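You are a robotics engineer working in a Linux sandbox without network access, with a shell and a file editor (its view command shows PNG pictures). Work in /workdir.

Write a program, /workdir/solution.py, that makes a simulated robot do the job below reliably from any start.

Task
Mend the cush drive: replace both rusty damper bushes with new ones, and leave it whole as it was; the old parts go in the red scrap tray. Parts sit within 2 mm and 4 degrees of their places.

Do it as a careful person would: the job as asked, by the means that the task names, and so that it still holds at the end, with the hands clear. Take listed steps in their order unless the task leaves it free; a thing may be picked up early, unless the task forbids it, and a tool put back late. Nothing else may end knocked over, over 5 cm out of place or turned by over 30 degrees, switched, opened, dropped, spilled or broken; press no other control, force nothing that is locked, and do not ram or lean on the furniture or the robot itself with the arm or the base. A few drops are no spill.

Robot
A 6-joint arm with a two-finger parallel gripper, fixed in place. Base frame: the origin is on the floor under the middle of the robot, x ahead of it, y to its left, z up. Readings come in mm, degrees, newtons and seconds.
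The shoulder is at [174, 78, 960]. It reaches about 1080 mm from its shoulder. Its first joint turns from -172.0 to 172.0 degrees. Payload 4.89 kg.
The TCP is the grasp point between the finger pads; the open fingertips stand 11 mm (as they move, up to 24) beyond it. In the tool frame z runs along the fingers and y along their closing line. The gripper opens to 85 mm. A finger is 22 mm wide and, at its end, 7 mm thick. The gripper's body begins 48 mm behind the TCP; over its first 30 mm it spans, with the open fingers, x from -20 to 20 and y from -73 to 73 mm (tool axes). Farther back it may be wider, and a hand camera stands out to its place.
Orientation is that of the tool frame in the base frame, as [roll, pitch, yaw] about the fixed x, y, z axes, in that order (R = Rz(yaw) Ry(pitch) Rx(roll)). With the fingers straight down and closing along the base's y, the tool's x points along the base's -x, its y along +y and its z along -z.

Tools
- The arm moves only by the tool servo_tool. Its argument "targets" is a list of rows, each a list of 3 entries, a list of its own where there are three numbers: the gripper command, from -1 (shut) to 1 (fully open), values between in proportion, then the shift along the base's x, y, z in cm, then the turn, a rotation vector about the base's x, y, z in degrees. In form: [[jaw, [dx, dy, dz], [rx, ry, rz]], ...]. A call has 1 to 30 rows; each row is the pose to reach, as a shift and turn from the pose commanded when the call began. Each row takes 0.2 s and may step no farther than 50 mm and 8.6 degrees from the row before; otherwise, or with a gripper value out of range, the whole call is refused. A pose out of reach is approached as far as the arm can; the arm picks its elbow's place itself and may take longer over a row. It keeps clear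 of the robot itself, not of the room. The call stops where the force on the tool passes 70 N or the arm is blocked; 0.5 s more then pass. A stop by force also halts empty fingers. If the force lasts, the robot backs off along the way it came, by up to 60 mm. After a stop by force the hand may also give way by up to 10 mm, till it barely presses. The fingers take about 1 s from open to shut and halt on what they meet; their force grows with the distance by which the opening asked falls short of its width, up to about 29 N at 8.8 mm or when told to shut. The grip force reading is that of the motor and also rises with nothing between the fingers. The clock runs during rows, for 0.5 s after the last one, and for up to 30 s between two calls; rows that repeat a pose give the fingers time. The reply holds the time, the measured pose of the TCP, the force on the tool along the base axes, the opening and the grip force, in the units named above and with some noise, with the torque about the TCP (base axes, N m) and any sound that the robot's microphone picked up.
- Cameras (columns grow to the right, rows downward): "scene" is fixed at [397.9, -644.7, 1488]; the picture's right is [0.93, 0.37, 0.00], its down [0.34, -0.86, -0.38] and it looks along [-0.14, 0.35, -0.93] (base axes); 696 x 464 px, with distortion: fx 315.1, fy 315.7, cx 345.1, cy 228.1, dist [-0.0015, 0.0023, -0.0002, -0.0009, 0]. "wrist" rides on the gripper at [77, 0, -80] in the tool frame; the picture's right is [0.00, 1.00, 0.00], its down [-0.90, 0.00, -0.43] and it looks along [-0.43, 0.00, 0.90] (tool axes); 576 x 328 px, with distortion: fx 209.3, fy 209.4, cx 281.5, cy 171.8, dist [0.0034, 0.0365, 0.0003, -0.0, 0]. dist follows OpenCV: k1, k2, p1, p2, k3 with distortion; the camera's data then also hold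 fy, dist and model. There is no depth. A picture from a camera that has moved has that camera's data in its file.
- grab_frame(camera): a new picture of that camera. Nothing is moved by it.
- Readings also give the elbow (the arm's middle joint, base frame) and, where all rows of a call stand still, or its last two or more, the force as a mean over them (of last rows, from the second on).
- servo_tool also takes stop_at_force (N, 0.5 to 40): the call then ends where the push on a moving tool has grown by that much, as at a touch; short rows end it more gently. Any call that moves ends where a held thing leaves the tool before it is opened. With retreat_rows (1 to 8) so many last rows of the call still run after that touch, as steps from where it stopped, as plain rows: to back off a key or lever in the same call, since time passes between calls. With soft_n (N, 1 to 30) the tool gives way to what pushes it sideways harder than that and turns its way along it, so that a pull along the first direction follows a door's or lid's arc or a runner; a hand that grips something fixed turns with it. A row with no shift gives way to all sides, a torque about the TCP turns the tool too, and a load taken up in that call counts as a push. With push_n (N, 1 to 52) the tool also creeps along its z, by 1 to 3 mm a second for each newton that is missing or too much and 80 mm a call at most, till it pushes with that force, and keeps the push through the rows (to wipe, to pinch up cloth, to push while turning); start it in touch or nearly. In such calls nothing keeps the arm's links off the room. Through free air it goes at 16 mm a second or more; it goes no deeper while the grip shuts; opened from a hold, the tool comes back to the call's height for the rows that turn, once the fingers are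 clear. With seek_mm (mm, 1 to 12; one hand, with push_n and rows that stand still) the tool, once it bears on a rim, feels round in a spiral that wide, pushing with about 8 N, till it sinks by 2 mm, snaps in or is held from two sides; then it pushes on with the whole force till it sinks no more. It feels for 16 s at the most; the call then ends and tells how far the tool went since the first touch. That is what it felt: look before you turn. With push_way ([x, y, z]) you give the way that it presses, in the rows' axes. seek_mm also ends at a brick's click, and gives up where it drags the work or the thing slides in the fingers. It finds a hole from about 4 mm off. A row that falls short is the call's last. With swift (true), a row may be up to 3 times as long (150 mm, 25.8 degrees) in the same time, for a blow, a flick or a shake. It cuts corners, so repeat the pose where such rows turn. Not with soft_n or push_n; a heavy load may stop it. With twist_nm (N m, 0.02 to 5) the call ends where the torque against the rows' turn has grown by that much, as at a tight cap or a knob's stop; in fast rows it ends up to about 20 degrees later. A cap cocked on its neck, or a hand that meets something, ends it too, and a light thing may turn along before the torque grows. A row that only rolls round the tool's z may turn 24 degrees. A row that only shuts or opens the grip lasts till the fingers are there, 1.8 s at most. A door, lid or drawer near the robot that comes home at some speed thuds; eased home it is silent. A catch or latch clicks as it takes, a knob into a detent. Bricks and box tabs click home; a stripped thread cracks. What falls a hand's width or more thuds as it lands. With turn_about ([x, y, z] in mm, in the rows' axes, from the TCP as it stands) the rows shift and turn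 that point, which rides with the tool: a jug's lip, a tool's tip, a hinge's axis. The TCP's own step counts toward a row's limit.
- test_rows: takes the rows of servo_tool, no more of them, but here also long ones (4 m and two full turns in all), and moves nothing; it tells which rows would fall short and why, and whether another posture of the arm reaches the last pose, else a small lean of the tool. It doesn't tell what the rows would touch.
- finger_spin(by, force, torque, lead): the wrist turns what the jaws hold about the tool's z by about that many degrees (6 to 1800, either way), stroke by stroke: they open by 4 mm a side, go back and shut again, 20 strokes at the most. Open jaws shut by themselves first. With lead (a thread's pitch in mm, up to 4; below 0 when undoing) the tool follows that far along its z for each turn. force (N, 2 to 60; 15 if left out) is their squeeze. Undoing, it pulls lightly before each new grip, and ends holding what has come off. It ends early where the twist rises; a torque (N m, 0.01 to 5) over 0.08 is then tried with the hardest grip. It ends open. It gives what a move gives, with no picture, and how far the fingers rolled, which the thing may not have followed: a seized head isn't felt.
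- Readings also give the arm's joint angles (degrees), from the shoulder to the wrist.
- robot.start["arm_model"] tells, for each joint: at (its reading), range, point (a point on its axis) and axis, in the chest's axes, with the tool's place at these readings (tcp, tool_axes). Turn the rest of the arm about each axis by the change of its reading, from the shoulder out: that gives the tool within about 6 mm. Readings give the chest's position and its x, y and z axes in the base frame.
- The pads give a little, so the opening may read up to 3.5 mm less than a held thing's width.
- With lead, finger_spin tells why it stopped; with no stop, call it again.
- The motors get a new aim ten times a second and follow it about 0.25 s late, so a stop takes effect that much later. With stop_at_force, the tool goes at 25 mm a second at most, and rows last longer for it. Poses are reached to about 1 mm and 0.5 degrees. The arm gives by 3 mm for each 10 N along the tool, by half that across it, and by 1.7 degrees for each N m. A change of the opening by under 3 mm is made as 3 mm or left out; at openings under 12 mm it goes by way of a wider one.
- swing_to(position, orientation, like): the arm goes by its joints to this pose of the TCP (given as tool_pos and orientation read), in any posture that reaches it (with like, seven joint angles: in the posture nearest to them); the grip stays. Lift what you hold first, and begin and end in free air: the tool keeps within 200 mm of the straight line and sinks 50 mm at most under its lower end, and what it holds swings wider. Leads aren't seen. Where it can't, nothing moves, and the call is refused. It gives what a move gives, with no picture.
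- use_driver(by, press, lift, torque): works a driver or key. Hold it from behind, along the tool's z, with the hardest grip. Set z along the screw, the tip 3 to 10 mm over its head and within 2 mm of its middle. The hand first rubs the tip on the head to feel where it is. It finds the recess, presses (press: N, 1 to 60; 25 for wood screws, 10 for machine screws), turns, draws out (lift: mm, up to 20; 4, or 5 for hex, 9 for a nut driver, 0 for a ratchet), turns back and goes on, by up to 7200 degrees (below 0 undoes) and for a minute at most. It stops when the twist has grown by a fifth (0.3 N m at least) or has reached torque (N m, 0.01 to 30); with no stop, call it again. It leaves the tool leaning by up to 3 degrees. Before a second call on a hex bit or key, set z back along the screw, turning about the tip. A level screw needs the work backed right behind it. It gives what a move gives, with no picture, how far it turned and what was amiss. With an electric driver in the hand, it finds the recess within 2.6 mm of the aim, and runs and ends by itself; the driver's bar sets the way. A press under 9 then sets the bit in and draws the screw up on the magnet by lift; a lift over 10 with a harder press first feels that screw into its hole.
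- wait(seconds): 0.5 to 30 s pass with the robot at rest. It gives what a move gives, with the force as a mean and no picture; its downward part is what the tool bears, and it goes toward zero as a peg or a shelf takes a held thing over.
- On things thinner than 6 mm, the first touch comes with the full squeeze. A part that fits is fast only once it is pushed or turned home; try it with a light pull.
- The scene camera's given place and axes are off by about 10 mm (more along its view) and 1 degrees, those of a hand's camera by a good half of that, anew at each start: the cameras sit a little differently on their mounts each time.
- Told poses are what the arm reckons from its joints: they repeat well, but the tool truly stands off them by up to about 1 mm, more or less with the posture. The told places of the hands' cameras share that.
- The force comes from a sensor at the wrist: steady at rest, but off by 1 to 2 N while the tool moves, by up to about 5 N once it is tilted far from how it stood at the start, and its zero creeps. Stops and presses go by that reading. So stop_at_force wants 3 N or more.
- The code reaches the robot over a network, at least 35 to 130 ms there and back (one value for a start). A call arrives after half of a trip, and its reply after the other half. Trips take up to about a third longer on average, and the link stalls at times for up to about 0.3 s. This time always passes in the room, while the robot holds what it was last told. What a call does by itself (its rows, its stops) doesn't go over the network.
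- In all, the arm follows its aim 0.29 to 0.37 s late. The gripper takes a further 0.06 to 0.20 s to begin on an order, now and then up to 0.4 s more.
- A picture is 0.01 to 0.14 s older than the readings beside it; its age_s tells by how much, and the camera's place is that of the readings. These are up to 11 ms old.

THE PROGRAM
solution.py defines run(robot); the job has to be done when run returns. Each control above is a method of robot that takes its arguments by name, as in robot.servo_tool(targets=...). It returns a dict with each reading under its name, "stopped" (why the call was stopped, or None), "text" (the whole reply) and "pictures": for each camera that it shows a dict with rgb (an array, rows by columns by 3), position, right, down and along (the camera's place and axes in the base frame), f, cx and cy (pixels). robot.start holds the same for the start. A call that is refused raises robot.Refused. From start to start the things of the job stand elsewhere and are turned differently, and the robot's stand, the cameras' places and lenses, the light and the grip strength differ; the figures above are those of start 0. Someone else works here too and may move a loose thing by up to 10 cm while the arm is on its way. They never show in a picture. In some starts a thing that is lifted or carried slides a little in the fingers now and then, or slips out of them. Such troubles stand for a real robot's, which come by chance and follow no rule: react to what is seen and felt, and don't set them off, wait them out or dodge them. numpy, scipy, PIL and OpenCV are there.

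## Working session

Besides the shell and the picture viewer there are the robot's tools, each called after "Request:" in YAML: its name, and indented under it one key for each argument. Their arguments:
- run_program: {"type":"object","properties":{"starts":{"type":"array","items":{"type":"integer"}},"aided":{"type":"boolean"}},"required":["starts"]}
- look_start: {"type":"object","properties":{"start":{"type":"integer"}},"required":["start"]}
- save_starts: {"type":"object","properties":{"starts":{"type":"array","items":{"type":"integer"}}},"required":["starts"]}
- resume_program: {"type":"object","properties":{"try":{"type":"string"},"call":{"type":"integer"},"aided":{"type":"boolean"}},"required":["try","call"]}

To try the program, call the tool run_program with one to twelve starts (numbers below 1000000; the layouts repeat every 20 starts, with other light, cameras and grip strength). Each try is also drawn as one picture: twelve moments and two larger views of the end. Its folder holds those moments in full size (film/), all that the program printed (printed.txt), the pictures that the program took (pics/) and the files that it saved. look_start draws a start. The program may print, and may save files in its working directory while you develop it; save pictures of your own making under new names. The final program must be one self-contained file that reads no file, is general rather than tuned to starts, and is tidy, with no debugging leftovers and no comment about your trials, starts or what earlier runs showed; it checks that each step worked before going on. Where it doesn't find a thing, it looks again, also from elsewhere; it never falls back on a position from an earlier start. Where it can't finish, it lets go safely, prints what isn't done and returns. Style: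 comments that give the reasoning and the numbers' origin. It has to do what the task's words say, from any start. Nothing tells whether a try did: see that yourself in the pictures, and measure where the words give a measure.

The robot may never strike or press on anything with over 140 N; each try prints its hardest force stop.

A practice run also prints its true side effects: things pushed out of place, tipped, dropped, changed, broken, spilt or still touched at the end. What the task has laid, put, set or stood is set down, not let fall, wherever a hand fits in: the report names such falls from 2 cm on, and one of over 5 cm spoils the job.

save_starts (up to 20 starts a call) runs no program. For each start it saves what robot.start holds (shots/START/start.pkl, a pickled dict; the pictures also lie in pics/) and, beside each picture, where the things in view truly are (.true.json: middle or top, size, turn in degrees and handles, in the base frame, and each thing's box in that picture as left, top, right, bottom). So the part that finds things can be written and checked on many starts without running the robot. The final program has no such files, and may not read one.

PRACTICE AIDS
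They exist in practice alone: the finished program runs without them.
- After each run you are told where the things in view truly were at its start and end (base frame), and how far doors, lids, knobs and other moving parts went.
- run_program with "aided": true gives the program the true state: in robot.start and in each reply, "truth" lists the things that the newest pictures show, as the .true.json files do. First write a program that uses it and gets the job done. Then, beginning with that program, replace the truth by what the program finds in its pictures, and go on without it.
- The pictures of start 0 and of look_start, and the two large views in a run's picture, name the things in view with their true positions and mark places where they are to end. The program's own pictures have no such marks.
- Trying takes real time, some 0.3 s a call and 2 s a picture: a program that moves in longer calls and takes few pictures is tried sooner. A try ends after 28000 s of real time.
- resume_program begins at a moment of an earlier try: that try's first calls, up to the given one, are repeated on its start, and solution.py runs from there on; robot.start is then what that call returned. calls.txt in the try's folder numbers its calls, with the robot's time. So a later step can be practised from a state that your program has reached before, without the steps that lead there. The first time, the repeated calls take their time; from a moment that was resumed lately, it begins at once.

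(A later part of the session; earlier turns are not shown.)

View /workdir/dev/a.png

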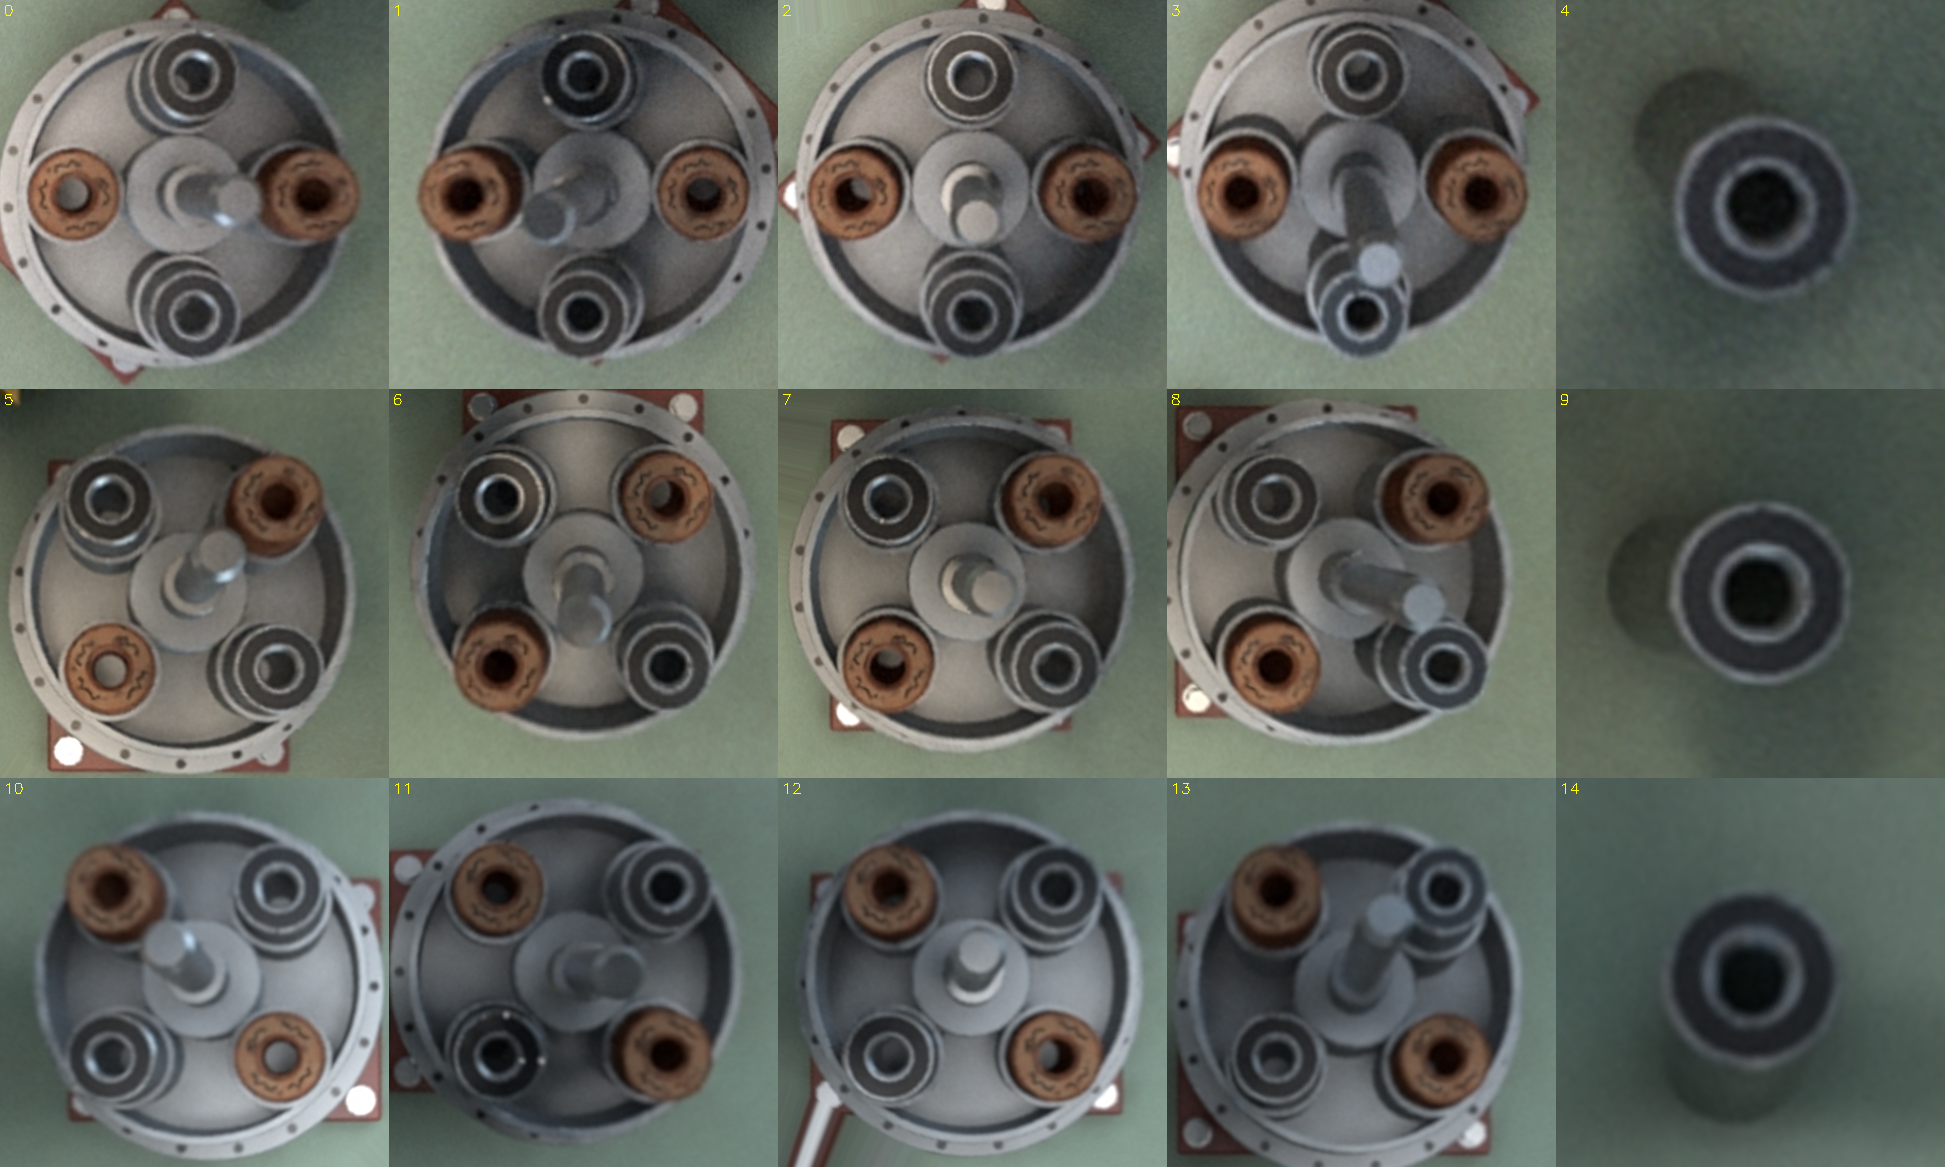

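```bash
cd /workdir && ls dev dev/parts runs && cat dev/build.sh && cat dev/parts/10_head.py dev/parts/20_arm.py
```

```text
dev:
a.png
b.png
base.py
build.sh
lib.py
mont.py
parts
sc0.png
sc12.png
sc18.png
sc6.png
t1.py
t2.py
t3.py
v0.py
w.png

dev/parts:
10_head.py
20_arm.py
30_view.py
40_find.py
50_job.py
90_dev.py

runs:
002_start1
003_start1
004_start1
005_start1
006_start1
007_start0
007_start10
007_start11
007_start13
007_start15
007_start16
007_start17
007_start2
007_start3
007_start5
007_start6
007_start8
008_start0
008_start10
008_start13
008_start16
008_start4
008_start7
#!/bin/bash
cd /workdir/dev
if [ "$1" = final ]; then cat parts/[1-7]*.py | grep -v '# DEV' > ../solution.py; else cat parts/*.py > ../solution.py; fi
python3 -m py_compile ../solution.py && wc -l ../solution.py
"""Mend the cush drive: lift the sprocket carrier off, swap the rusty damper bushes, refit it.

Lengths are in mm, angles in degrees, forces in N, places in the robot's base frame.
"""
import cv2
import numpy as np
from scipy import ndimage
from scipy.optimize import least_squares
from scipy.spatial.transform import Rotation

UP = np.array([0.0, 0.0, 1.0])

# The parts, as measured by camera and by touch. Heights count from the bench top.
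BUSH_R, BUSH_H = 16.0, 31.0
POCKET_CIRCLE = 42.0      # radius on which the four pockets, and the carrier's pins, lie
POCKET_RIM = 71.0
BUSH_SEATED = 83.0        # top of a bush that is home: it stands 12 proud of its pocket
AXLE_TOP = 121.5
HUB_R = 76.0
CARRIER_H = 54.0          # from the pins' ends to the top of the boss
BOSS_SEATED = 116.0       # top of the boss when the carrier is home
BOSS_R = 21.0
DISC_DROP = 18.0          # the yellow sprocket's upper face lies this far under the boss's top
DISC_R = 76.0
TRAY_SIDE, TRAY_RIM, TRAY_FLOOR = 125.0, 26.0, 4.0

# Circular edges on the top faces: (radius, +1 where it gets brighter outward, else -1).
BOSS_EDGES = ((16.85, 1),)
BUSH_EDGES = ((8.5, -1), (14.5, 1))


class GiveUp(Exception):
    """The job can't go on."""


class Slipped(Exception):
    """The held part has left the fingers."""


def heading(angle):
    return np.array([np.cos(np.radians(angle)), np.sin(np.radians(angle)), 0.0])


def bearing(vector):
    return float(np.degrees(np.arctan2(vector[1], vector[0])))


def wrap(angle, period=360.0):
    return (angle + period / 2) % period - period / 2


def at_height(point, z):
    return np.array([point[0], point[1], z], float)


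def apart(a, b):
    """Distance seen from above."""
    return float(np.hypot(a[0] - b[0], a[1] - b[1]))


def turn(vector):
    return Rotation.from_rotvec(vector, degrees=True).as_matrix()


def pointing_down(yaw):
    """Tool axes with the fingers down and the hand camera standing out toward `yaw`."""
    x = heading(yaw)
    return np.column_stack([x, np.cross(-UP, x), -UP])


def tip_reach(opening):
    """How far the fingertips stand beyond the TCP (felt on a table at these openings)."""
    return float(np.interp(opening, [20, 32, 42, 55, 70, 85], [24.0, 23.0, 22.1, 20.0, 16.2, 10.7]))


# ---------------------------------------------------------------------------------- the arm

class Arm:
    """Straight moves to absolute poses, on top of servo_tool's relative rows."""

    def __init__(self, robot):
        self.robot = robot
        self.note(robot.start)
        self.aim, self.aim_axes = self.pos, self.axes
        self.jaw = self.opening
        self.holding = None       # width of the held part
        self.base = np.array(robot.start["arm_model"]["point"][0]) + robot.start["chest position"]

    def note(self, reply):
        self.pos = np.array(reply["tool_pos"], float)
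        self.axes = Rotation.from_euler("xyz", reply["orientation"], degrees=True).as_matrix()
        self.force = np.array(reply.get("mean force", reply["contact_force"]), float)
        self.opening = reply["opening"]

    def easy_yaw(self, point):
        """Camera toward the robot: mid-range for the wrist, and away from what stands behind."""
        return bearing(self.base - point)

    def reach(self, z):
        """Radius round the first joint that the upright tool reaches. From the arm model: upper
        arm and forearm are 817 together (800 keeps the elbow bent), and the wrist lies 100 inside
        and 242 above the TCP."""
        return 100.0 + np.sqrt(max(800.0 ** 2 - (z + 242.0 - self.base[2]) ** 2, 0.0))

    def within_reach(self, point):
        """The point, drawn in toward the robot as far as needed."""
        share = min(1.0, self.reach(point[2]) / apart(point, self.base))
        return at_height(self.base + (point - self.base) * share, point[2])

    def send(self, shifts, turns, **options):
        """One servo call. Returns why it stopped, or an empty string."""
        jaw = float(np.clip(self.jaw / 42.5 - 1.0, -1.0, 1.0))
        rows = [[jaw, (s / 10.0).tolist(), t.tolist()] for s, t in zip(shifts, turns)]
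        reply = self.robot.servo_tool(targets=rows, **options)
        self.note(reply)
        stopped = reply["stopped"] or ""
        end, end_axes = self.aim + shifts[-1], turn(turns[-1]) @ self.aim_axes
        if "measured one" in stopped or (not stopped and np.linalg.norm(self.pos - end) > 8.0):
            end, end_axes = self.pos, self.axes
        elif stopped:
            length = max(float(shifts[-1] @ shifts[-1]), 1e-6)
            share = float(np.clip((self.pos - self.aim) @ shifts[-1] / length, 0.0, 1.0))
            end, end_axes = self.aim + shifts[-1] * share, turn(turns[-1] * share) @ self.aim_axes
        # Each call lands about 0.4 off its aim, independently, so the aim is kept by dead
        # reckoning; in free air it is drawn gently to the reading so that it can't drift.
        if not options:
            end = end + 0.2 * (self.pos - end)
            lean = Rotation.from_matrix(self.axes @ end_axes.T).as_rotvec(degrees=True)
            end_axes = turn(0.2 * lean) @ end_axes
        self.aim, self.aim_axes = end, end_axes
        if self.holding and ("left the tool" in stopped or self.opening < self.holding - 6.0):
            self.holding = None
            raise Slipped
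        return stopped

    def travel(self, point, axes, step, **options):
        """Rows along a straight line, at most `step` and 7 degrees each, 30 to a call."""
        axes = self.aim_axes if axes is None else axes
        for _ in range(6):
            shift = point - self.aim
            spin = Rotation.from_matrix(axes @ self.aim_axes.T).as_rotvec(degrees=True)
            count = int(np.ceil(max(np.linalg.norm(shift) / step, np.linalg.norm(spin) / 7.0, 1.0)))
            shares = np.arange(1, min(count, 30) + 1)[:, None] / count
            stopped = self.send(shift * shares, spin * shares, **options)
            if stopped or count <= 30:
                break
        return stopped

    def go(self, point, axes=None, step=30.0):
        """Move through free air. A row out of reach ends a call silently, so arrival is checked."""
        if axes is not None:
            # The last joint has no full turn, so long turns pass through its mid-range.
            easy = self.easy_yaw((self.aim + point) / 2)
            now, then = (wrap(bearing(a[:, 0]) - easy) for a in (self.aim_axes, axes))
            if abs(now - then) > 170.0:
                self.travel((self.aim + point) / 2, pointing_down(easy + (now + then) / 2), step)
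        stopped = self.travel(point, axes, step)
        if not stopped and np.linalg.norm(self.pos - point) > 4.0:
            stopped = self.travel(point, axes, step)
        if stopped or np.linalg.norm(self.pos - point) > 4.0:
            raise GiveUp(f"the arm didn't get to {np.round(point)} ({stopped or 'out of reach'})")

    def feel(self, point, force, axes=None):
        """Move slowly until the push has grown by `force`. True if something was met."""
        return bool(self.travel(point, axes, 2.5, stop_at_force=force))

    def rise(self, z, step=15.0):
        if z > self.aim[2] + 1.0:
            self.go(self.within_reach(at_height(self.aim, z)), step=step)

    def stay(self, rows=1, **options):
        return self.send(np.zeros((rows, 3)), np.zeros((rows, 3)), **options)

    def open(self, opening):
        self.holding = None
        if abs(opening - self.jaw) > 0.5:
            self.jaw = opening
            self.stay()

    def shut_on(self, width):
        """Grip with full force. True if the opening is that of the part."""
        self.jaw = 0.0
        self.stay()
        if abs(self.opening - width) < 2.0:
            self.holding = width
        return self.holding is not None
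```

```bash
cd /workdir && cat dev/parts/30_view.py dev/parts/40_find.py
```

```text
# ------------------------------------------------------------------------------ the cameras

def lens(picture, points):
    """Pixels of points given in the camera's axes (OpenCV's distortion model)."""
    depth = np.maximum(points[..., 2], 1.0)
    x, y = np.clip(points[..., 0] / depth, -3, 3), np.clip(points[..., 1] / depth, -3, 3)
    k1, k2, p1, p2, k3 = picture.get("dist", np.zeros(5))
    r2 = x * x + y * y
    gain = 1 + r2 * (k1 + r2 * (k2 + r2 * k3))
    u = x * gain + 2 * p1 * x * y + p2 * (r2 + 2 * x * x)
    v = y * gain + p1 * (r2 + 2 * y * y) + 2 * p2 * x * y
    return np.stack([picture["f"] * u + picture["cx"],
                     picture.get("fy", picture["f"]) * v + picture["cy"]], -1)


def told_axes(picture):
    return Rotation.from_matrix(np.column_stack(
        [picture["right"], picture["down"], picture["along"]])).as_matrix()


def box(xs, ys, zs):
    return np.array([[x, y, z] for x in xs for y in ys for z in zs], float)


class Mount:
    """The hand camera's place on the tool: the told one plus a correction (shift, turn)."""

    def __init__(self, picture, tool_pos, tool_axes):
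        self.told_pos = tool_axes.T @ (picture["position"] - tool_pos)
        self.told_axes = tool_axes.T @ told_axes(picture)
        self.correction = np.zeros(6)

    def pose(self, tool_pos, tool_axes):
        return (tool_pos + tool_axes @ (self.told_pos + self.correction[:3]),
                tool_axes @ turn(self.correction[3:]) @ self.told_axes)


class View:
    """A picture with its camera's pose. A hand-camera view follows later mount corrections.

    Colours are judged by red = ln(R/G) and yellow = ln(G/B), which shade doesn't change. The
    light's cast adds a constant to each; `cast` takes it off again.
    """

    def __init__(self, picture, cast=(0.0, 0.0), mount=None, tool=None, opening=85.0, held=None):
        self.picture, self.mount, self.tool = picture, mount, tool
        rgb = picture["rgb"].astype(np.float32)
        self.grey = rgb.mean(2)
        logs = np.log(cv2.GaussianBlur(rgb, (0, 0), 0.8) + 6.0)
        self.light = logs.mean(2)
        self.red = logs[..., 0] - logs[..., 1] - np.float32(cast[0])
        self.yellow = logs[..., 1] - logs[..., 2] - np.float32(cast[1])
        self.clear = np.ones(self.grey.shape, np.uint8)
        self.clear[[0, 1, -2, -1]] = self.clear[:, [0, 1, -2, -1]] = 0
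        if mount:
            self.hide_hand(opening, held)

    def pose(self):
        if self.mount:
            return self.mount.pose(*self.tool)
        return np.array(self.picture["position"], float), told_axes(self.picture)

    def hide_hand(self, opening, held):
        """Mask the fingers, their links and a held bush, each as a slightly generous block."""
        half, tip = opening / 2, tip_reach(opening)
        blocks = [box((-18, 18), (-18, 18), (tip - 14, tip + 24))] if held == 2 * BUSH_R else []
        for side in (-1, 1):
            pad = box((-13, 13), (side * (half - 1.5), side * (half + 9)), (tip + 2,))
            knuckle = box((-14, 14), (side * (half - 1), side * (half + 15)), (tip - 39,))
            link = box((-15, 15), (side * max(half - 14, 12), side * 66), (-58,))
            blocks += [np.vstack([pad, knuckle]), np.vstack([knuckle, link])]
        for block in blocks:
            pixels = self.project(self.tool[0] + block @ self.tool[1].T)
            cv2.fillConvexPoly(self.clear, cv2.convexHull(np.round(pixels).astype(np.int32)), 0)

    def project(self, points):
        pos, axes = self.pose()
        return lens(self.picture, (np.asarray(points, float) - pos) @ axes)

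    def lookup(self, points):
        """A function that reads any layer of the picture at these points, and which are seen."""
        pixels = self.project(points).astype(np.float32)
        grid = pixels.reshape(-1, pixels.shape[-2], 2)

        def read(layer, mode=cv2.INTER_LINEAR):
            border = cv2.BORDER_CONSTANT if layer is self.clear else cv2.BORDER_REPLICATE
            return cv2.remap(layer, grid, None, mode, borderMode=border).reshape(pixels.shape[:-1])

        return read, read(self.clear, cv2.INTER_NEAREST) > 0


def level_grid(centre, half, cell, axes=np.eye(3)):
    """Points of a square patch of plane; its columns run along x and its rows along y."""
    ticks = np.arange(-round(half / cell), round(half / cell) + 1) * cell
    x, y = np.meshgrid(ticks, ticks)
    return centre + x[..., None] * axes[:, 0] + y[..., None] * axes[:, 1]


def correlate(image, kernel):
    return cv2.filter2D(image.astype(np.float32), -1, kernel.astype(np.float32),
                        borderType=cv2.BORDER_CONSTANT)


def peak(score):
    return np.unravel_index(np.argmax(score), score.shape)


def colour_cast(picture):
    """The cast that brings the green bench top to its own colour, red -0.115 and yellow 0.115."""
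    view = View(picture)
    green, warm = (view.yellow - view.red) / 2, (view.yellow + view.red) / 2
    bench = (abs(green - 0.12) < 0.04) & (abs(warm) < 0.17) & (view.grey > 50)
    if bench.sum() < 2000:
        return 0.0, 0.0
    return np.median(view.red[bench]) + 0.115, np.median(view.yellow[bench]) - 0.115


# ------------------------------------------------------------------------- finding the parts

def find_sprocket(view, around, half, heights):
    """Best match of a level yellow annulus, grey inside, of the sprocket's size. The size sets
    the height, and rules out the smaller sprockets printed on the leaflet.
    Returns (contrast, centre); the real one scores over 0.25."""
    cell = 4.0
    radius = np.linalg.norm(level_grid(np.zeros(3), 96, cell), axis=-1)
    zones = [(radius > 52) & (radius < 69), radius < 28, (radius > 77) & (radius < 92)]
    best = (-1.0, None)
    for z in heights:
        grid = level_grid(at_height(around, z), half, cell)
        read, seen = view.lookup(grid)
        colour = np.clip(read(view.yellow), 0.0, 0.7) * seen
        shares = [correlate(seen, zone / zone.sum()) for zone in zones]
        ring, inside, outside = (correlate(colour, zone / zone.sum()) / np.maximum(share, 0.01)
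                                 for zone, share in zip(zones, shares))
        score = (ring - np.maximum(inside, outside) - 0.3 * (inside + outside)) * (shares[0] > 0.6)
        if score.max() > best[0]:
            best = (float(score.max()), grid[peak(score)])
    return best


def find_rings(view, guess, edges, search, axes=np.eye(3)):
    """Centre of concentric edges on the plane through `guess`, to about 0.1 pixel.
    Returns (centre, size as a share of the true size), or None if they aren't there."""
    cell, outer = 0.5, max(r for r, _ in edges) + 2.0
    grid = level_grid(guess, search + outer, cell, axes)
    read, seen = view.lookup(grid)
    # First the place where most gradients point the right way, whatever their strength.
    dy, dx = np.gradient(np.log(cv2.GaussianBlur(read(view.grey), (0, 0), 1.0) + 8.0))
    weight = seen / (np.hypot(dx, dy) + 0.03)
    x, y, _ = np.moveaxis(level_grid(np.zeros(3), outer, cell), -1, 0)
    radius = np.hypot(x, y) + 1e-6
    kernel = sum(sign * np.exp(-(radius - r) ** 2 / 0.5) for r, sign in edges)
    kernel /= abs(kernel).sum() * radius
    score = correlate(dx * weight, kernel * x) + correlate(dy * weight, kernel * y)
    score[np.linalg.norm(grid - guess, axis=-1) > search] = -1.0
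    centre = grid[peak(score)]
    # Then the edges along 48 spokes, and circles through them that shed outliers.
    spokes = np.array([heading(a) for a in np.arange(0, 360, 7.5)])
    along = np.arange(-2.0, 2.01, 0.1)
    for _ in range(2):
        terms, found, valid = [], [], []
        for r, sign in edges:
            read, seen = view.lookup(centre + (spokes @ axes.T)[:, None] * (r + along)[:, None])
            slope = sign * ndimage.gaussian_filter1d(read(view.grey, cv2.INTER_CUBIC), 3.0, order=1,
                                                     mode="nearest")
            crest = np.clip(slope - 0.6 * slope.max(1, keepdims=True), 0.0, None) + 1e-9
            found.append(crest @ along / crest.sum(1))
            valid.append(seen.all(1) & (slope.max(1) > 0.15))
            terms.append(np.column_stack([spokes[:, :2], np.full(len(spokes), r)]))
        terms, found, valid = np.vstack(terms), np.concatenate(found), np.concatenate(valid)
        weight = valid.astype(float)
        for _ in range(6):
            fit = np.linalg.lstsq(terms * weight[:, None], found * weight, rcond=None)[0]
            miss = terms @ fit - found
            weight = valid / np.hypot(1.0, miss / 0.2)
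        centre = centre + axes[:, :2] @ fit[:2]
    QUALITY.append((round(float(score.max()), 2), round(float(np.mean(valid & (abs(miss) < 0.5))), 2), round(1 + fit[2], 3)))  # DEV
    if score.max() < 0.3 or np.mean(valid & (abs(miss) < 0.5)) < 0.55:
        return None
    return centre, 1.0 + fit[2]


def carrier_turn(view, boss, axes=np.eye(3)):
    """Direction of a pin (they repeat every 90 degrees), from the bolt heads over the pins: the
    four gaps in the yellow. Counted about the carrier's axis from the first of `axes`."""
    angles = np.arange(0.0, 360.0, 1.0)
    spokes = np.array([heading(a) for a in angles]) @ axes.T
    radii = POCKET_CIRCLE + np.arange(-5.0, 5.1, 1.0)
    centre = boss - (DISC_DROP - 2.0) * axes[:, 2]
    read, seen = view.lookup(centre + spokes[:, None] * radii[:, None])
    grey = (np.clip((0.5 - read(view.yellow)) / 0.3, 0, 1) * seen).mean(1)
    return float(np.degrees(np.angle(grey @ np.exp(4j * np.radians(angles)))) / 4)


def bare_bench(view):
    """Pixels that show the bench top: its green (grey things have none, the wooden bench is much
    warmer), and about as bright as their surroundings."""
    green = cv2.GaussianBlur((view.yellow - view.red) / 2, (0, 0), 1.0)
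    warm = cv2.GaussianBlur((view.yellow + view.red) / 2, (0, 0), 1.0)
    bare = ((abs(green - 0.125) < 0.055) & (abs(warm) < 0.1)).astype(np.float32)
    for _ in range(2):
        around = (cv2.GaussianBlur(view.light * bare, (0, 0), 7.0)
                  / np.maximum(cv2.GaussianBlur(bare, (0, 0), 7.0), 1e-3))
        bare *= abs(view.light - around) < 0.17
    return bare


def tray_red(view):
    """The tray is far redder (0.65 and more) than rust and has none of its yellow."""
    return ((view.red > 0.4) & (view.yellow < 0.25)).astype(np.float32)


def rust_brown(view):
    return ((view.red > 0.28) & (view.yellow > 0.2) & (view.yellow < view.red + 0.12)
            & (view.yellow > 0.4 * view.red)).astype(np.float32)


def overlay(views, layer, grid):
    """Over the views that see each grid point: the sum of a layer's values, and their number."""
    total, count = np.zeros(grid.shape[:2]), np.zeros(grid.shape[:2])
    for view in views:
        read, seen = view.lookup(grid)
        total += read(layer(view)) * seen
        count += seen
    return total, count


def find_tray(views, around, half, drive):
    """Best match of a red square at the height of the tray's rim: (centre, turn), or None.
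    The drive's own dark red base plate is left out."""
    cell = 3.0
    grid = level_grid(around + TRAY_RIM * UP * 0.8, half, cell)
    total, count = overlay(views, tray_red, grid)
    red = (2 * total - count) / np.maximum(count, 1)
    red[np.linalg.norm((grid - drive)[..., :2], axis=-1) < 100] = -1.0
    patch = level_grid(np.zeros(3), 105, cell)
    best = (0.0, None)
    for angle in np.arange(0, 90, 3.0):
        out = np.maximum(abs(patch @ heading(angle)), abs(patch @ heading(angle + 90)))
        inside, border = out < TRAY_SIDE / 2, (out >= TRAY_SIDE / 2) & (out < TRAY_SIDE / 2 + 12)
        score = correlate(red, (inside * 1.0 - border) / (inside.sum() + border.sum()))
        if score.max() > best[0]:
            best = (score.max(), (at_height(grid[peak(score)], around[2]), angle))
    QUALITY.append(('tray', round(float(best[0]), 2)))  # DEV
    return best[1] if best[0] > 0.5 else None


class BenchMap:
    """What a few views tell about the bench round the drive, as a grid seen from above."""

    CELL = 3.0

    def __init__(self, views, drive):
        self.views, self.drive = views, drive
        self.grid = level_grid(drive, 640, self.CELL)
        # A spot is free if any view shows the bench there. Specks are stains.
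        total, _ = overlay(views, bare_bench, self.grid)
        taken = ndimage.binary_opening(total < 0.5, np.ones((3, 3)))
        labels, count = ndimage.label(taken)
        sizes = np.bincount(labels.ravel()) * self.CELL ** 2
        self.free = ~taken | (sizes[labels] < 250)
        # The bench is the convex outline of the large free area next to the drive.
        labels, count = ndimage.label(ndimage.binary_opening(self.free, np.ones((5, 5))))
        near = np.bincount(labels[self.distance(drive) < 250], minlength=count + 1)
        near[0] = 0
        cells = np.argwhere(np.isin(labels, np.flatnonzero(near >= 0.2 * max(near.max(), 1))))
        top = np.zeros(self.free.shape, np.uint8)
        if len(cells):
            cv2.fillConvexPoly(top, cv2.convexHull(cells[:, ::-1].astype(np.int32)), 1)
        self.top = top > 0

    def distance(self, point):
        return np.linalg.norm((self.grid - point)[..., :2], axis=-1)

    def room(self, allowed):
        """For each cell, the distance to the nearest one that isn't allowed."""
        return ndimage.distance_transform_edt(allowed) * self.CELL

    def small_things(self, known):
        """Places of bush-sized things that stand alone on the bench, likeliest first.
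        `known` marks the cells of things that are already accounted for."""
        grid = self.grid + (BUSH_H - 3) * UP
        total, count = overlay(self.views, bare_bench, grid)
        solid = (count - total) / np.maximum(count, 1)
        radius = np.linalg.norm(level_grid(np.zeros(3), 45, self.CELL), axis=-1)
        core, ring = radius < 14, (radius > 30) & (radius < 44)
        rest = self.top & ~known
        score = (correlate(solid, core / core.sum())
                 - correlate(solid * rest, ring) / np.maximum(correlate(rest, ring), 1) * 1.5)
        score[(self.room(rest) < 9) | (correlate(self.free & rest, ring / ring.sum()) < 0.3)] = 0.0
        score -= np.maximum(self.distance(self.drive) - 350, 0) / 1000
        places = []
        while score.max() > 0.4 and len(places) < 6:
            places.append(self.grid[peak(score)])
            QUALITY.append(('thing', places[-1].round().tolist(), round(float(score.max()), 2)))  # DEV
            score[self.distance(places[-1]) < 30] = 0.0
        return places
```

```bash
cd /workdir && cat dev/parts/50_job.py dev/parts/90_dev.py dev/lib.py dev/mont.py
```

```text
# ---------------------------------------------------------------------------------- the job

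def tray_reach(tray, points):
    """How far out from the tray's middle points lie, measured square to its sides."""
    centre, angle = tray
    offset = points - centre
    return np.maximum(abs(offset @ heading(angle)), abs(offset @ heading(angle + 90)))


class Job:
    def __init__(self, robot):
        self.robot, self.arm = robot, Arm(robot)
        wrist = robot.start["pictures"]["wrist"]
        self.mount = Mount(wrist, self.arm.pos, self.arm.axes)
        self.cast = colour_cast(wrist)
        self.drive = None         # the axle's foot, at the height of the bench top
        self.pins = None          # direction of the first pocket
        self.map = None
        self.tray = None
        self.spares = []          # where new bushes seem to stand
        self.carrier = None       # top of the boss while the carrier is off the hub

    # ---- looking

    def look(self):
        arm = self.arm
        picture = self.robot.grab_frame(camera="wrist")["pictures"]["wrist"]
        return View(picture, self.cast, self.mount, (arm.pos, arm.axes), arm.opening, arm.holding)

    def above(self, point, height):
        """The spot `height` over the bench top at this place."""
        return at_height(point, self.drive[2] + height)

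    def look_down_on(self, point, z):
        """A wide view from the TCP height `z`. The camera looks 25 degrees forward and the fingers
        hide the picture's lower part, so the tool stands a little short of the point."""
        arm = self.arm
        yaw = arm.easy_yaw(point)
        arm.go(arm.within_reach(at_height(point + 20 * heading(yaw), z)), pointing_down(yaw), 45.0)
        return self.look()

    # ---- finding the drive, and with it the camera's true place on the hand

    def find_drive(self):
        """The sprocket's centre to about 10 mm."""
        arm = self.arm
        heights = arm.base[2] + np.arange(-260.0, 20.0, 20.0)
        scene = self.robot.start["pictures"]["scene"]
        contrast, seen = find_sprocket(View(scene, colour_cast(scene)), arm.base, 1000, heights)
        # If the fixed camera doesn't show it, the hand looks round the robot.
        start = bearing(arm.pos - arm.base)
        sweep = sorted(range(-120, 121, 40), key=lambda angle: abs(angle - start))
        guesses = [seen] if contrast > 0.25 else []
        guesses += [arm.base + 620 * heading(angle) for angle in sweep]
        # The leaflets on the benches reach to about 50 over the shoulder; the tips stay above.
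        z = arm.base[2] + 100.0
        arm.rise(z)
        for guess in guesses:
            picture = self.look_down_on(guess, z).picture
            self.cast = colour_cast(picture)
            view = View(picture, self.cast, self.mount, (arm.pos, arm.axes))
            contrast, seen = find_sprocket(view, guess, 350, heights)
            if contrast > 0.25:
                view = self.look_down_on(seen, seen[2] + 200)
                contrast, seen = find_sprocket(view, seen, 150, seen[2] + np.arange(-45, 46, 5))
                if contrast > 0.25:
                    return seen
                arm.rise(z)
        raise GiveUp("the cush drive wasn't found")

    def adjust(self, views, boss, height_error):
        """Fit the camera's mount and the boss's place to its sightings from all `views`."""
        for search in (22.0, 3.0):
            sightings = [(view, find_rings(view, boss, BOSS_EDGES, search)) for view in views]
            sightings = [(view, view.project(ring[0])) for view, ring in sightings if ring]
            if len(sightings) < 6:
                raise GiveUp("the carrier's boss can't be made out")
            level = boss[2]

            def misses(x):
                # Weights: 0.2 pixel a sighting; the mount is told to about 5 mm and 0.6 degrees.
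                self.mount.correction = x[:6]
                off = [(view.project(x[6:]) - pixel) / 0.2 for view, pixel in sightings]
                return np.concatenate(off + [x[:3] / 5, x[3:6] / 0.6, [(x[8] - level) / height_error]])

            fit = least_squares(misses, np.concatenate([self.mount.correction, boss]),
                                loss="soft_l1", f_scale=2.0)
            self.mount.correction, boss = fit.x[:6], fit.x[6:]
            print('adjust', len(sightings), fit.x.round(2), np.std(fit.fun[:-7]).round(2))  # DEV
        return boss

    def measure_drive(self):
        """Sight the boss from all round, which also shows how the camera sits on the hand. With
        the tool upright the pictures can't tell the camera's height from the boss's, so the
        fingertips then feel for the flange."""
        arm = self.arm
        arm.open(85)
        boss = self.find_drive() + DISC_DROP * UP
        easy = arm.easy_yaw(boss)
        views = []
        for spin, back, side, up in ((0, 0, 0, 120), (-80, 0, -50, 95), (-80, 0, 0, 55),
                                     (0, -60, 0, 60), (80, 0, 0, 55), (80, 0, 50, 95),
                                     (40, 10, 0, 110), (0, 0, 0, 50)):
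            axes = pointing_down(easy + spin)
            arm.go(arm.within_reach(boss + axes @ [back, side, -up]), axes)
            views.append(self.look())
            if len(views) == 1:
                contrast, seen = find_sprocket(views[0], boss, 120,
                                               boss[2] - DISC_DROP + np.arange(-21, 22, 3))
                boss = seen + DISC_DROP * UP
        boss = self.adjust(views, boss, 30.0)
        turns = [carrier_turn(view, boss) for view in views]
        self.pins = float(np.degrees(np.angle(np.exp(4j * np.radians(turns)).sum())) / 4)
        print('turns', np.round(turns, 2), self.pins)  # DEV
        arm.open(54)
        arm.go(boss + 32 * UP, pointing_down(self.carrier_yaw(boss, self.pins)))
        if not arm.feel(boss - 22 * UP, 4.0):
            raise GiveUp("the carrier isn't where it was seen")
        felt = arm.pos[2] - tip_reach(arm.opening) + FLANGE_DROP
        if abs(felt - boss[2]) > 17.0:
            raise GiveUp("the fingers don't pass the carrier's boss")
        arm.rise(felt + 50)
        self.mount.correction[2] -= felt - boss[2]
        boss = self.adjust(views, at_height(boss, felt), 0.1)
        self.drive = boss - BOSS_SEATED * UP

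    def carrier_yaw(self, boss, pins):
        """The easiest yaw at which the fingers come down between the bolt heads."""
        easy = self.arm.easy_yaw(boss)
        return easy + wrap(pins + 45 - easy, 90.0)

    # ---- the bench

    def survey(self, extra=()):
        """Map the bench from above: first at the drive, then along it toward the tray."""
        arm = self.arm
        z = self.drive[2] + 300.0
        arm.rise(z, 30.0)
        arm.open(85)
        views = [self.look_down_on(self.drive, z)]
        across = heading(arm.easy_yaw(self.drive) + 90)
        tray = find_tray(views, self.drive, 620, self.drive)
        if tray:
            along = heading(bearing(tray[0] - self.drive))
            stops = [self.drive + 190 * along, self.drive + 380 * along]
        else:
            stops = [self.drive + shift * across for shift in (-380, -190, 190, 380)]
        views += [self.look_down_on(stop, z) for stop in stops + list(extra)]
        self.map = BenchMap(views, self.drive)
        self.tray = find_tray(views, self.drive, 620, self.drive)
        if self.tray is None:
            raise GiveUp("the scrap tray wasn't found")
        self.spares = [place for place in self.map.small_things(self.known())
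                       if apart(place, arm.base) < arm.reach(place[2] + 60) + 15]

    def known(self):
        """The map's cells under the drive's base plate, the tray and the parked carrier."""
        grid = self.map.grid
        cells = tray_reach(self.tray, grid) < TRAY_SIDE / 2 + 6
        cells |= tray_reach((self.drive, self.pins + 45), grid) < HUB_R + 4
        if self.carrier is not None:
            cells |= self.map.distance(self.carrier) < DISC_R + 3
        return cells

    def parking_place(self, avoid=()):
        """The nearest roomy spot for the carrier. Its pins need bench under them; its sprocket
        may hang over the bench's edge, but must leave the fingers room round the new bushes."""
        bench, arm = self.map, self.arm
        taken = (bench.top & ~bench.free) | self.known()
        room = np.minimum(bench.room(~taken) - DISC_R, bench.room(bench.top) - POCKET_CIRCLE - 22)
        for place in list(self.spares[:2]) + list(avoid):
            room = np.minimum(room, bench.distance(place) - DISC_R - BUSH_R - 12)
        out = bench.distance(arm.base)
        room[out > arm.reach(self.drive[2] + 200) - 5] = -1.0
        # Beyond the drive stand the leaflets, so going farther out costs extra.
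        score = (np.minimum(room, 25.0) - bench.distance(self.drive) / 25.0
                 - np.maximum(out - apart(self.drive, arm.base) - 60, 0) / 8.0)
        score[room < 3.0] = -1e3
        if score.max() <= -1e3:
            return None
        print('park', bench.grid[peak(score)].round(), room[peak(score)].round())  # DEV
        return bench.grid[peak(score)]

    # ---- the carrier

    def grip_carrier(self, boss, pins):
        arm = self.arm
        axes = pointing_down(self.carrier_yaw(boss, pins))
        arm.go(boss + 40 * UP, axes)
        arm.open(58)
        # Shut on the boss, the fingertips stay 2 clear of the flange.
        met = arm.feel(boss + (tip_reach(2 * BOSS_R) + 2.0 - FLANGE_DROP) * UP, 5.0)
        return not met and arm.shut_on(2 * BOSS_R)

    def remove_carrier(self):
        arm = self.arm
        place = self.parking_place()
        boss = self.above(self.drive, BOSS_SEATED)
        arm.go(boss + 100 * UP)
        if not self.grip_carrier(boss, self.pins):
            raise GiveUp("no grip")
        self.look()
        lifted = self.drive[2] + AXLE_TOP + CARRIER_H + 8
        arm.go(at_height(arm.aim, lifted), step=8.0)
        self.look()
        arm.go(at_height(place, lifted), step=20.0)
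        self.look()
        arm.go(self.above(place, CARRIER_H + 45), step=15.0)
        arm.feel(self.above(place, CARRIER_H - 8), 6.0)
        print('set', arm.pos - place)
        arm.open(62)
        arm.rise(self.drive[2] + 170)
        self.carrier = self.above(place, CARRIER_H)

    def do(self):
        self.measure_drive()
        self.survey()
        self.remove_carrier()
        arm = self.arm
        arm.open(85)
        self.look()
        easy = arm.easy_yaw(self.drive)
        for spin, back, up in ((-70, -30, 165), (70, -30, 165), (0, -50, 165), (0, 0, 165)):
            axes = pointing_down(easy + spin)
            arm.go(arm.within_reach(self.drive + axes @ [back, 0, -up]), axes)
            self.look()
        for place in self.spares[:2]:
            arm.go(arm.within_reach(self.above(place, 160)), pointing_down(arm.easy_yaw(place)))
            self.look()
            arm.go(self.above(place, 85))
            self.look()
            arm.rise(self.drive[2] + 160)


def run(robot):
    job = Job(robot)
    try:
        job.do()
    except (GiveUp, Slipped) as why:
        print("Not done:", repr(why))


# DEV logging wrapper
import pickle, sys, traceback
QUALITY = []
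import builtins
_f = open('dev.txt', 'w')
def print(*a):
    builtins.print(*a, file=_f, flush=True)
    if a and str(a[0]).startswith(('Not done', 'Done', 'The ', 'A ')): builtins.print(*a)
LOG = []
_look = Job.look
def _logged(self, *a, **k):
    v = _look(self, *a, **k)
    tag = sys._getframe(1).f_code.co_name
    LOG.append(dict(tag=tag, pic=v.picture, p=self.arm.pos.copy(), R=self.arm.axes.copy(), opening=self.arm.opening,
                    held=self.arm.holding, corr=self.mount.correction.copy(), truth=TRUTH[0]))
    if QUALITY: print('   q', QUALITY); QUALITY.clear()
    print(f'[view {len(LOG)-1} {tag} call {CALLS[0]}]')
    return v
Job.look = _logged
TRUTH = [None]; CALLS = [0]; JOB = []
_init = Job.__init__
def _init2(self, robot): _init(self, robot); JOB.append(self)
Job.__init__ = _init2
class _Spy:
    def __init__(s, robot): s.r = robot; s.start = robot.start; s.Refused = robot.Refused
    def grab_frame(s, **k):
        rep = s.r.grab_frame(**k); CALLS[0] += 1; TRUTH[0] = rep.get('truth'); return rep
    def servo_tool(s, **k):
        rep = s.r.servo_tool(**k); CALLS[0] += 1
        o = {a: b for a, b in k.items() if a != 'targets'}
        f = sys._getframe(1); names = []
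        while f and len(names) < 9: names.append(f.f_code.co_name); f = f.f_back
        who = [n for n in names if n not in ('send', 'travel', 'go', 'stay', 'feel', 'rise')][0]
        print(f" {CALLS[0]} {who} n={len(k['targets'])} {o or ''} p={rep['tool_pos']} o={rep['orientation']} F={rep['contact_force']} w={rep['opening']} {(rep['stopped'] or '')[:60]} {rep.get('sound','')}{[l for l in rep['text'].splitlines() if 'sound' in l or 'heard' in l] or ''}")
        return rep
    def __getattr__(s, n):
        def call(**k): CALLS[0] += 1; return getattr(s.r, n)(**k)
        return call
_run = run
def run(robot):
    try:
        _run(_Spy(robot))
    finally:
        if QUALITY: print('   q', QUALITY)
        j = JOB[0]
        state = {k: v for k, v in j.__dict__.items() if k not in ('robot', 'arm', 'map', 'mount') and not callable(v)}
        state = {k: v for k, v in state.items() if isinstance(v, (np.ndarray, float, int, tuple, type(None))) or k in ('spares', 'pockets')}
        pickle.dump(dict(log=LOG, start=robot.start, state=state, told=(j.mount.told_pos, j.mount.told_axes), corr=j.mount.correction), open('log.pkl', 'wb'))
import pickle,json,time,sys,glob,os
QUALITY=[]
for f in sorted(glob.glob('/workdir/dev/parts/[1-7]*.py')): exec(compile(open(f).read(),f,'exec'))
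from mont import mont
def load(run,dz=0):
    D=pickle.load(open(f'/workdir/runs/{run}/log.pkl','rb')); L=D['log']
    m=Mount.__new__(Mount); m.told_pos,m.told_axes=D['told']; m.correction=D['corr'].copy(); m.correction[2]+=dz
    V=[View(e['pic'],D['state']['cast'],m,(e['p'],e['R']),e['opening'],e['held']) for e in L]
    return D,L,V,m
def bgr(v): return v.picture['rgb'][:,:,::-1].copy()
def ortho(v,c,half,cell,axes=np.eye(3)):
    read,seen=v.lookup(level_grid(np.asarray(c,float),half,cell,axes))
    return np.dstack([read(np.ascontiguousarray(v.picture['rgb'][:,:,k]),cv2.INTER_CUBIC) for k in (2,1,0)])
import sys,cv2,numpy as np
def mont(files,cols,out,scale=1.0,labels=None):
    ims=[cv2.imread(f) if isinstance(f,str) else f for f in files]
    ims=[cv2.resize(i,None,fx=scale,fy=scale,interpolation=cv2.INTER_CUBIC if scale>1 else cv2.INTER_AREA) for i in ims]
    h=max(i.shape[0] for i in ims);w=max(i.shape[1] for i in ims)
    rows=(len(ims)+cols-1)//cols
    M=np.zeros((rows*h,cols*w,3),np.uint8)
    for k,i in enumerate(ims):
        r,c=divmod(k,cols);M[r*h:r*h+i.shape[0],c*w:c*w+i.shape[1]]=i
        cv2.putText(M,str(labels[k] if labels else k),(c*w+3,r*h+15),0,0.5,(0,255,255),1)
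    cv2.imwrite(out,M)
if __name__=='__main__':
    mont(sys.argv[4:],int(sys.argv[2]),sys.argv[1],float(sys.argv[3]),[f.split('/')[-1][:-4] for f in sys.argv[4:]])
```

View /workdir/start0/pics/000_scene.png

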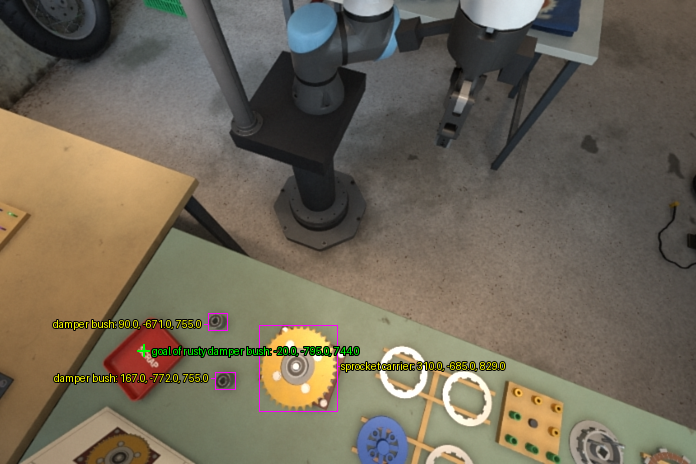

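```bash
cd /workdir && ls shots/0 shots/0/pics runs/008_start10 && cat shots/0/pics/*scene*.true.json | head -c 5000; cat runs/008_start10/dev.txt | head -80
```

```text
runs/008_start10:
calls.txt
film
film.png
log.pkl
pics
printed.txt
solution.py

shots/0:
pics
start.pkl

shots/0/pics:
000_scene.json
000_scene.png
000_scene.true.json
000_wrist.json
000_wrist.png
000_wrist.true.json
{"time_s": 0.0, "things": [{"name": "damper bush", "centre": [167.0, -772.0, 755.0], "size": [32.0, 32.0, 31.0], "yaw": 7.0, "tilt": 0, "foot_top_z": [740.0, 771.0], "box": [215, 372, 235, 389]}, {"name": "damper bush", "centre": [90.0, -671.0, 755.0], "size": [32.0, 32.0, 31.0], "yaw": -130.0, "tilt": 0, "foot_top_z": [740.0, 771.0], "box": [208, 313, 227, 330]}, {"name": "sprocket carrier", "centre": [310.0, -685.0, 829.0], "size": [152.0, 152.0, 54.0], "yaw": -180.0, "tilt": 0, "foot_top_z": [802.0, 856.0], "box": [259, 325, 337, 411]}, {"name": "cush scrap", "top": [-20.0, -795.0, 744.0], "size": [114.0, 124.0], "yaw": -19.0}]}cat: runs/008_start10/dev.txt: No such file or directory
```

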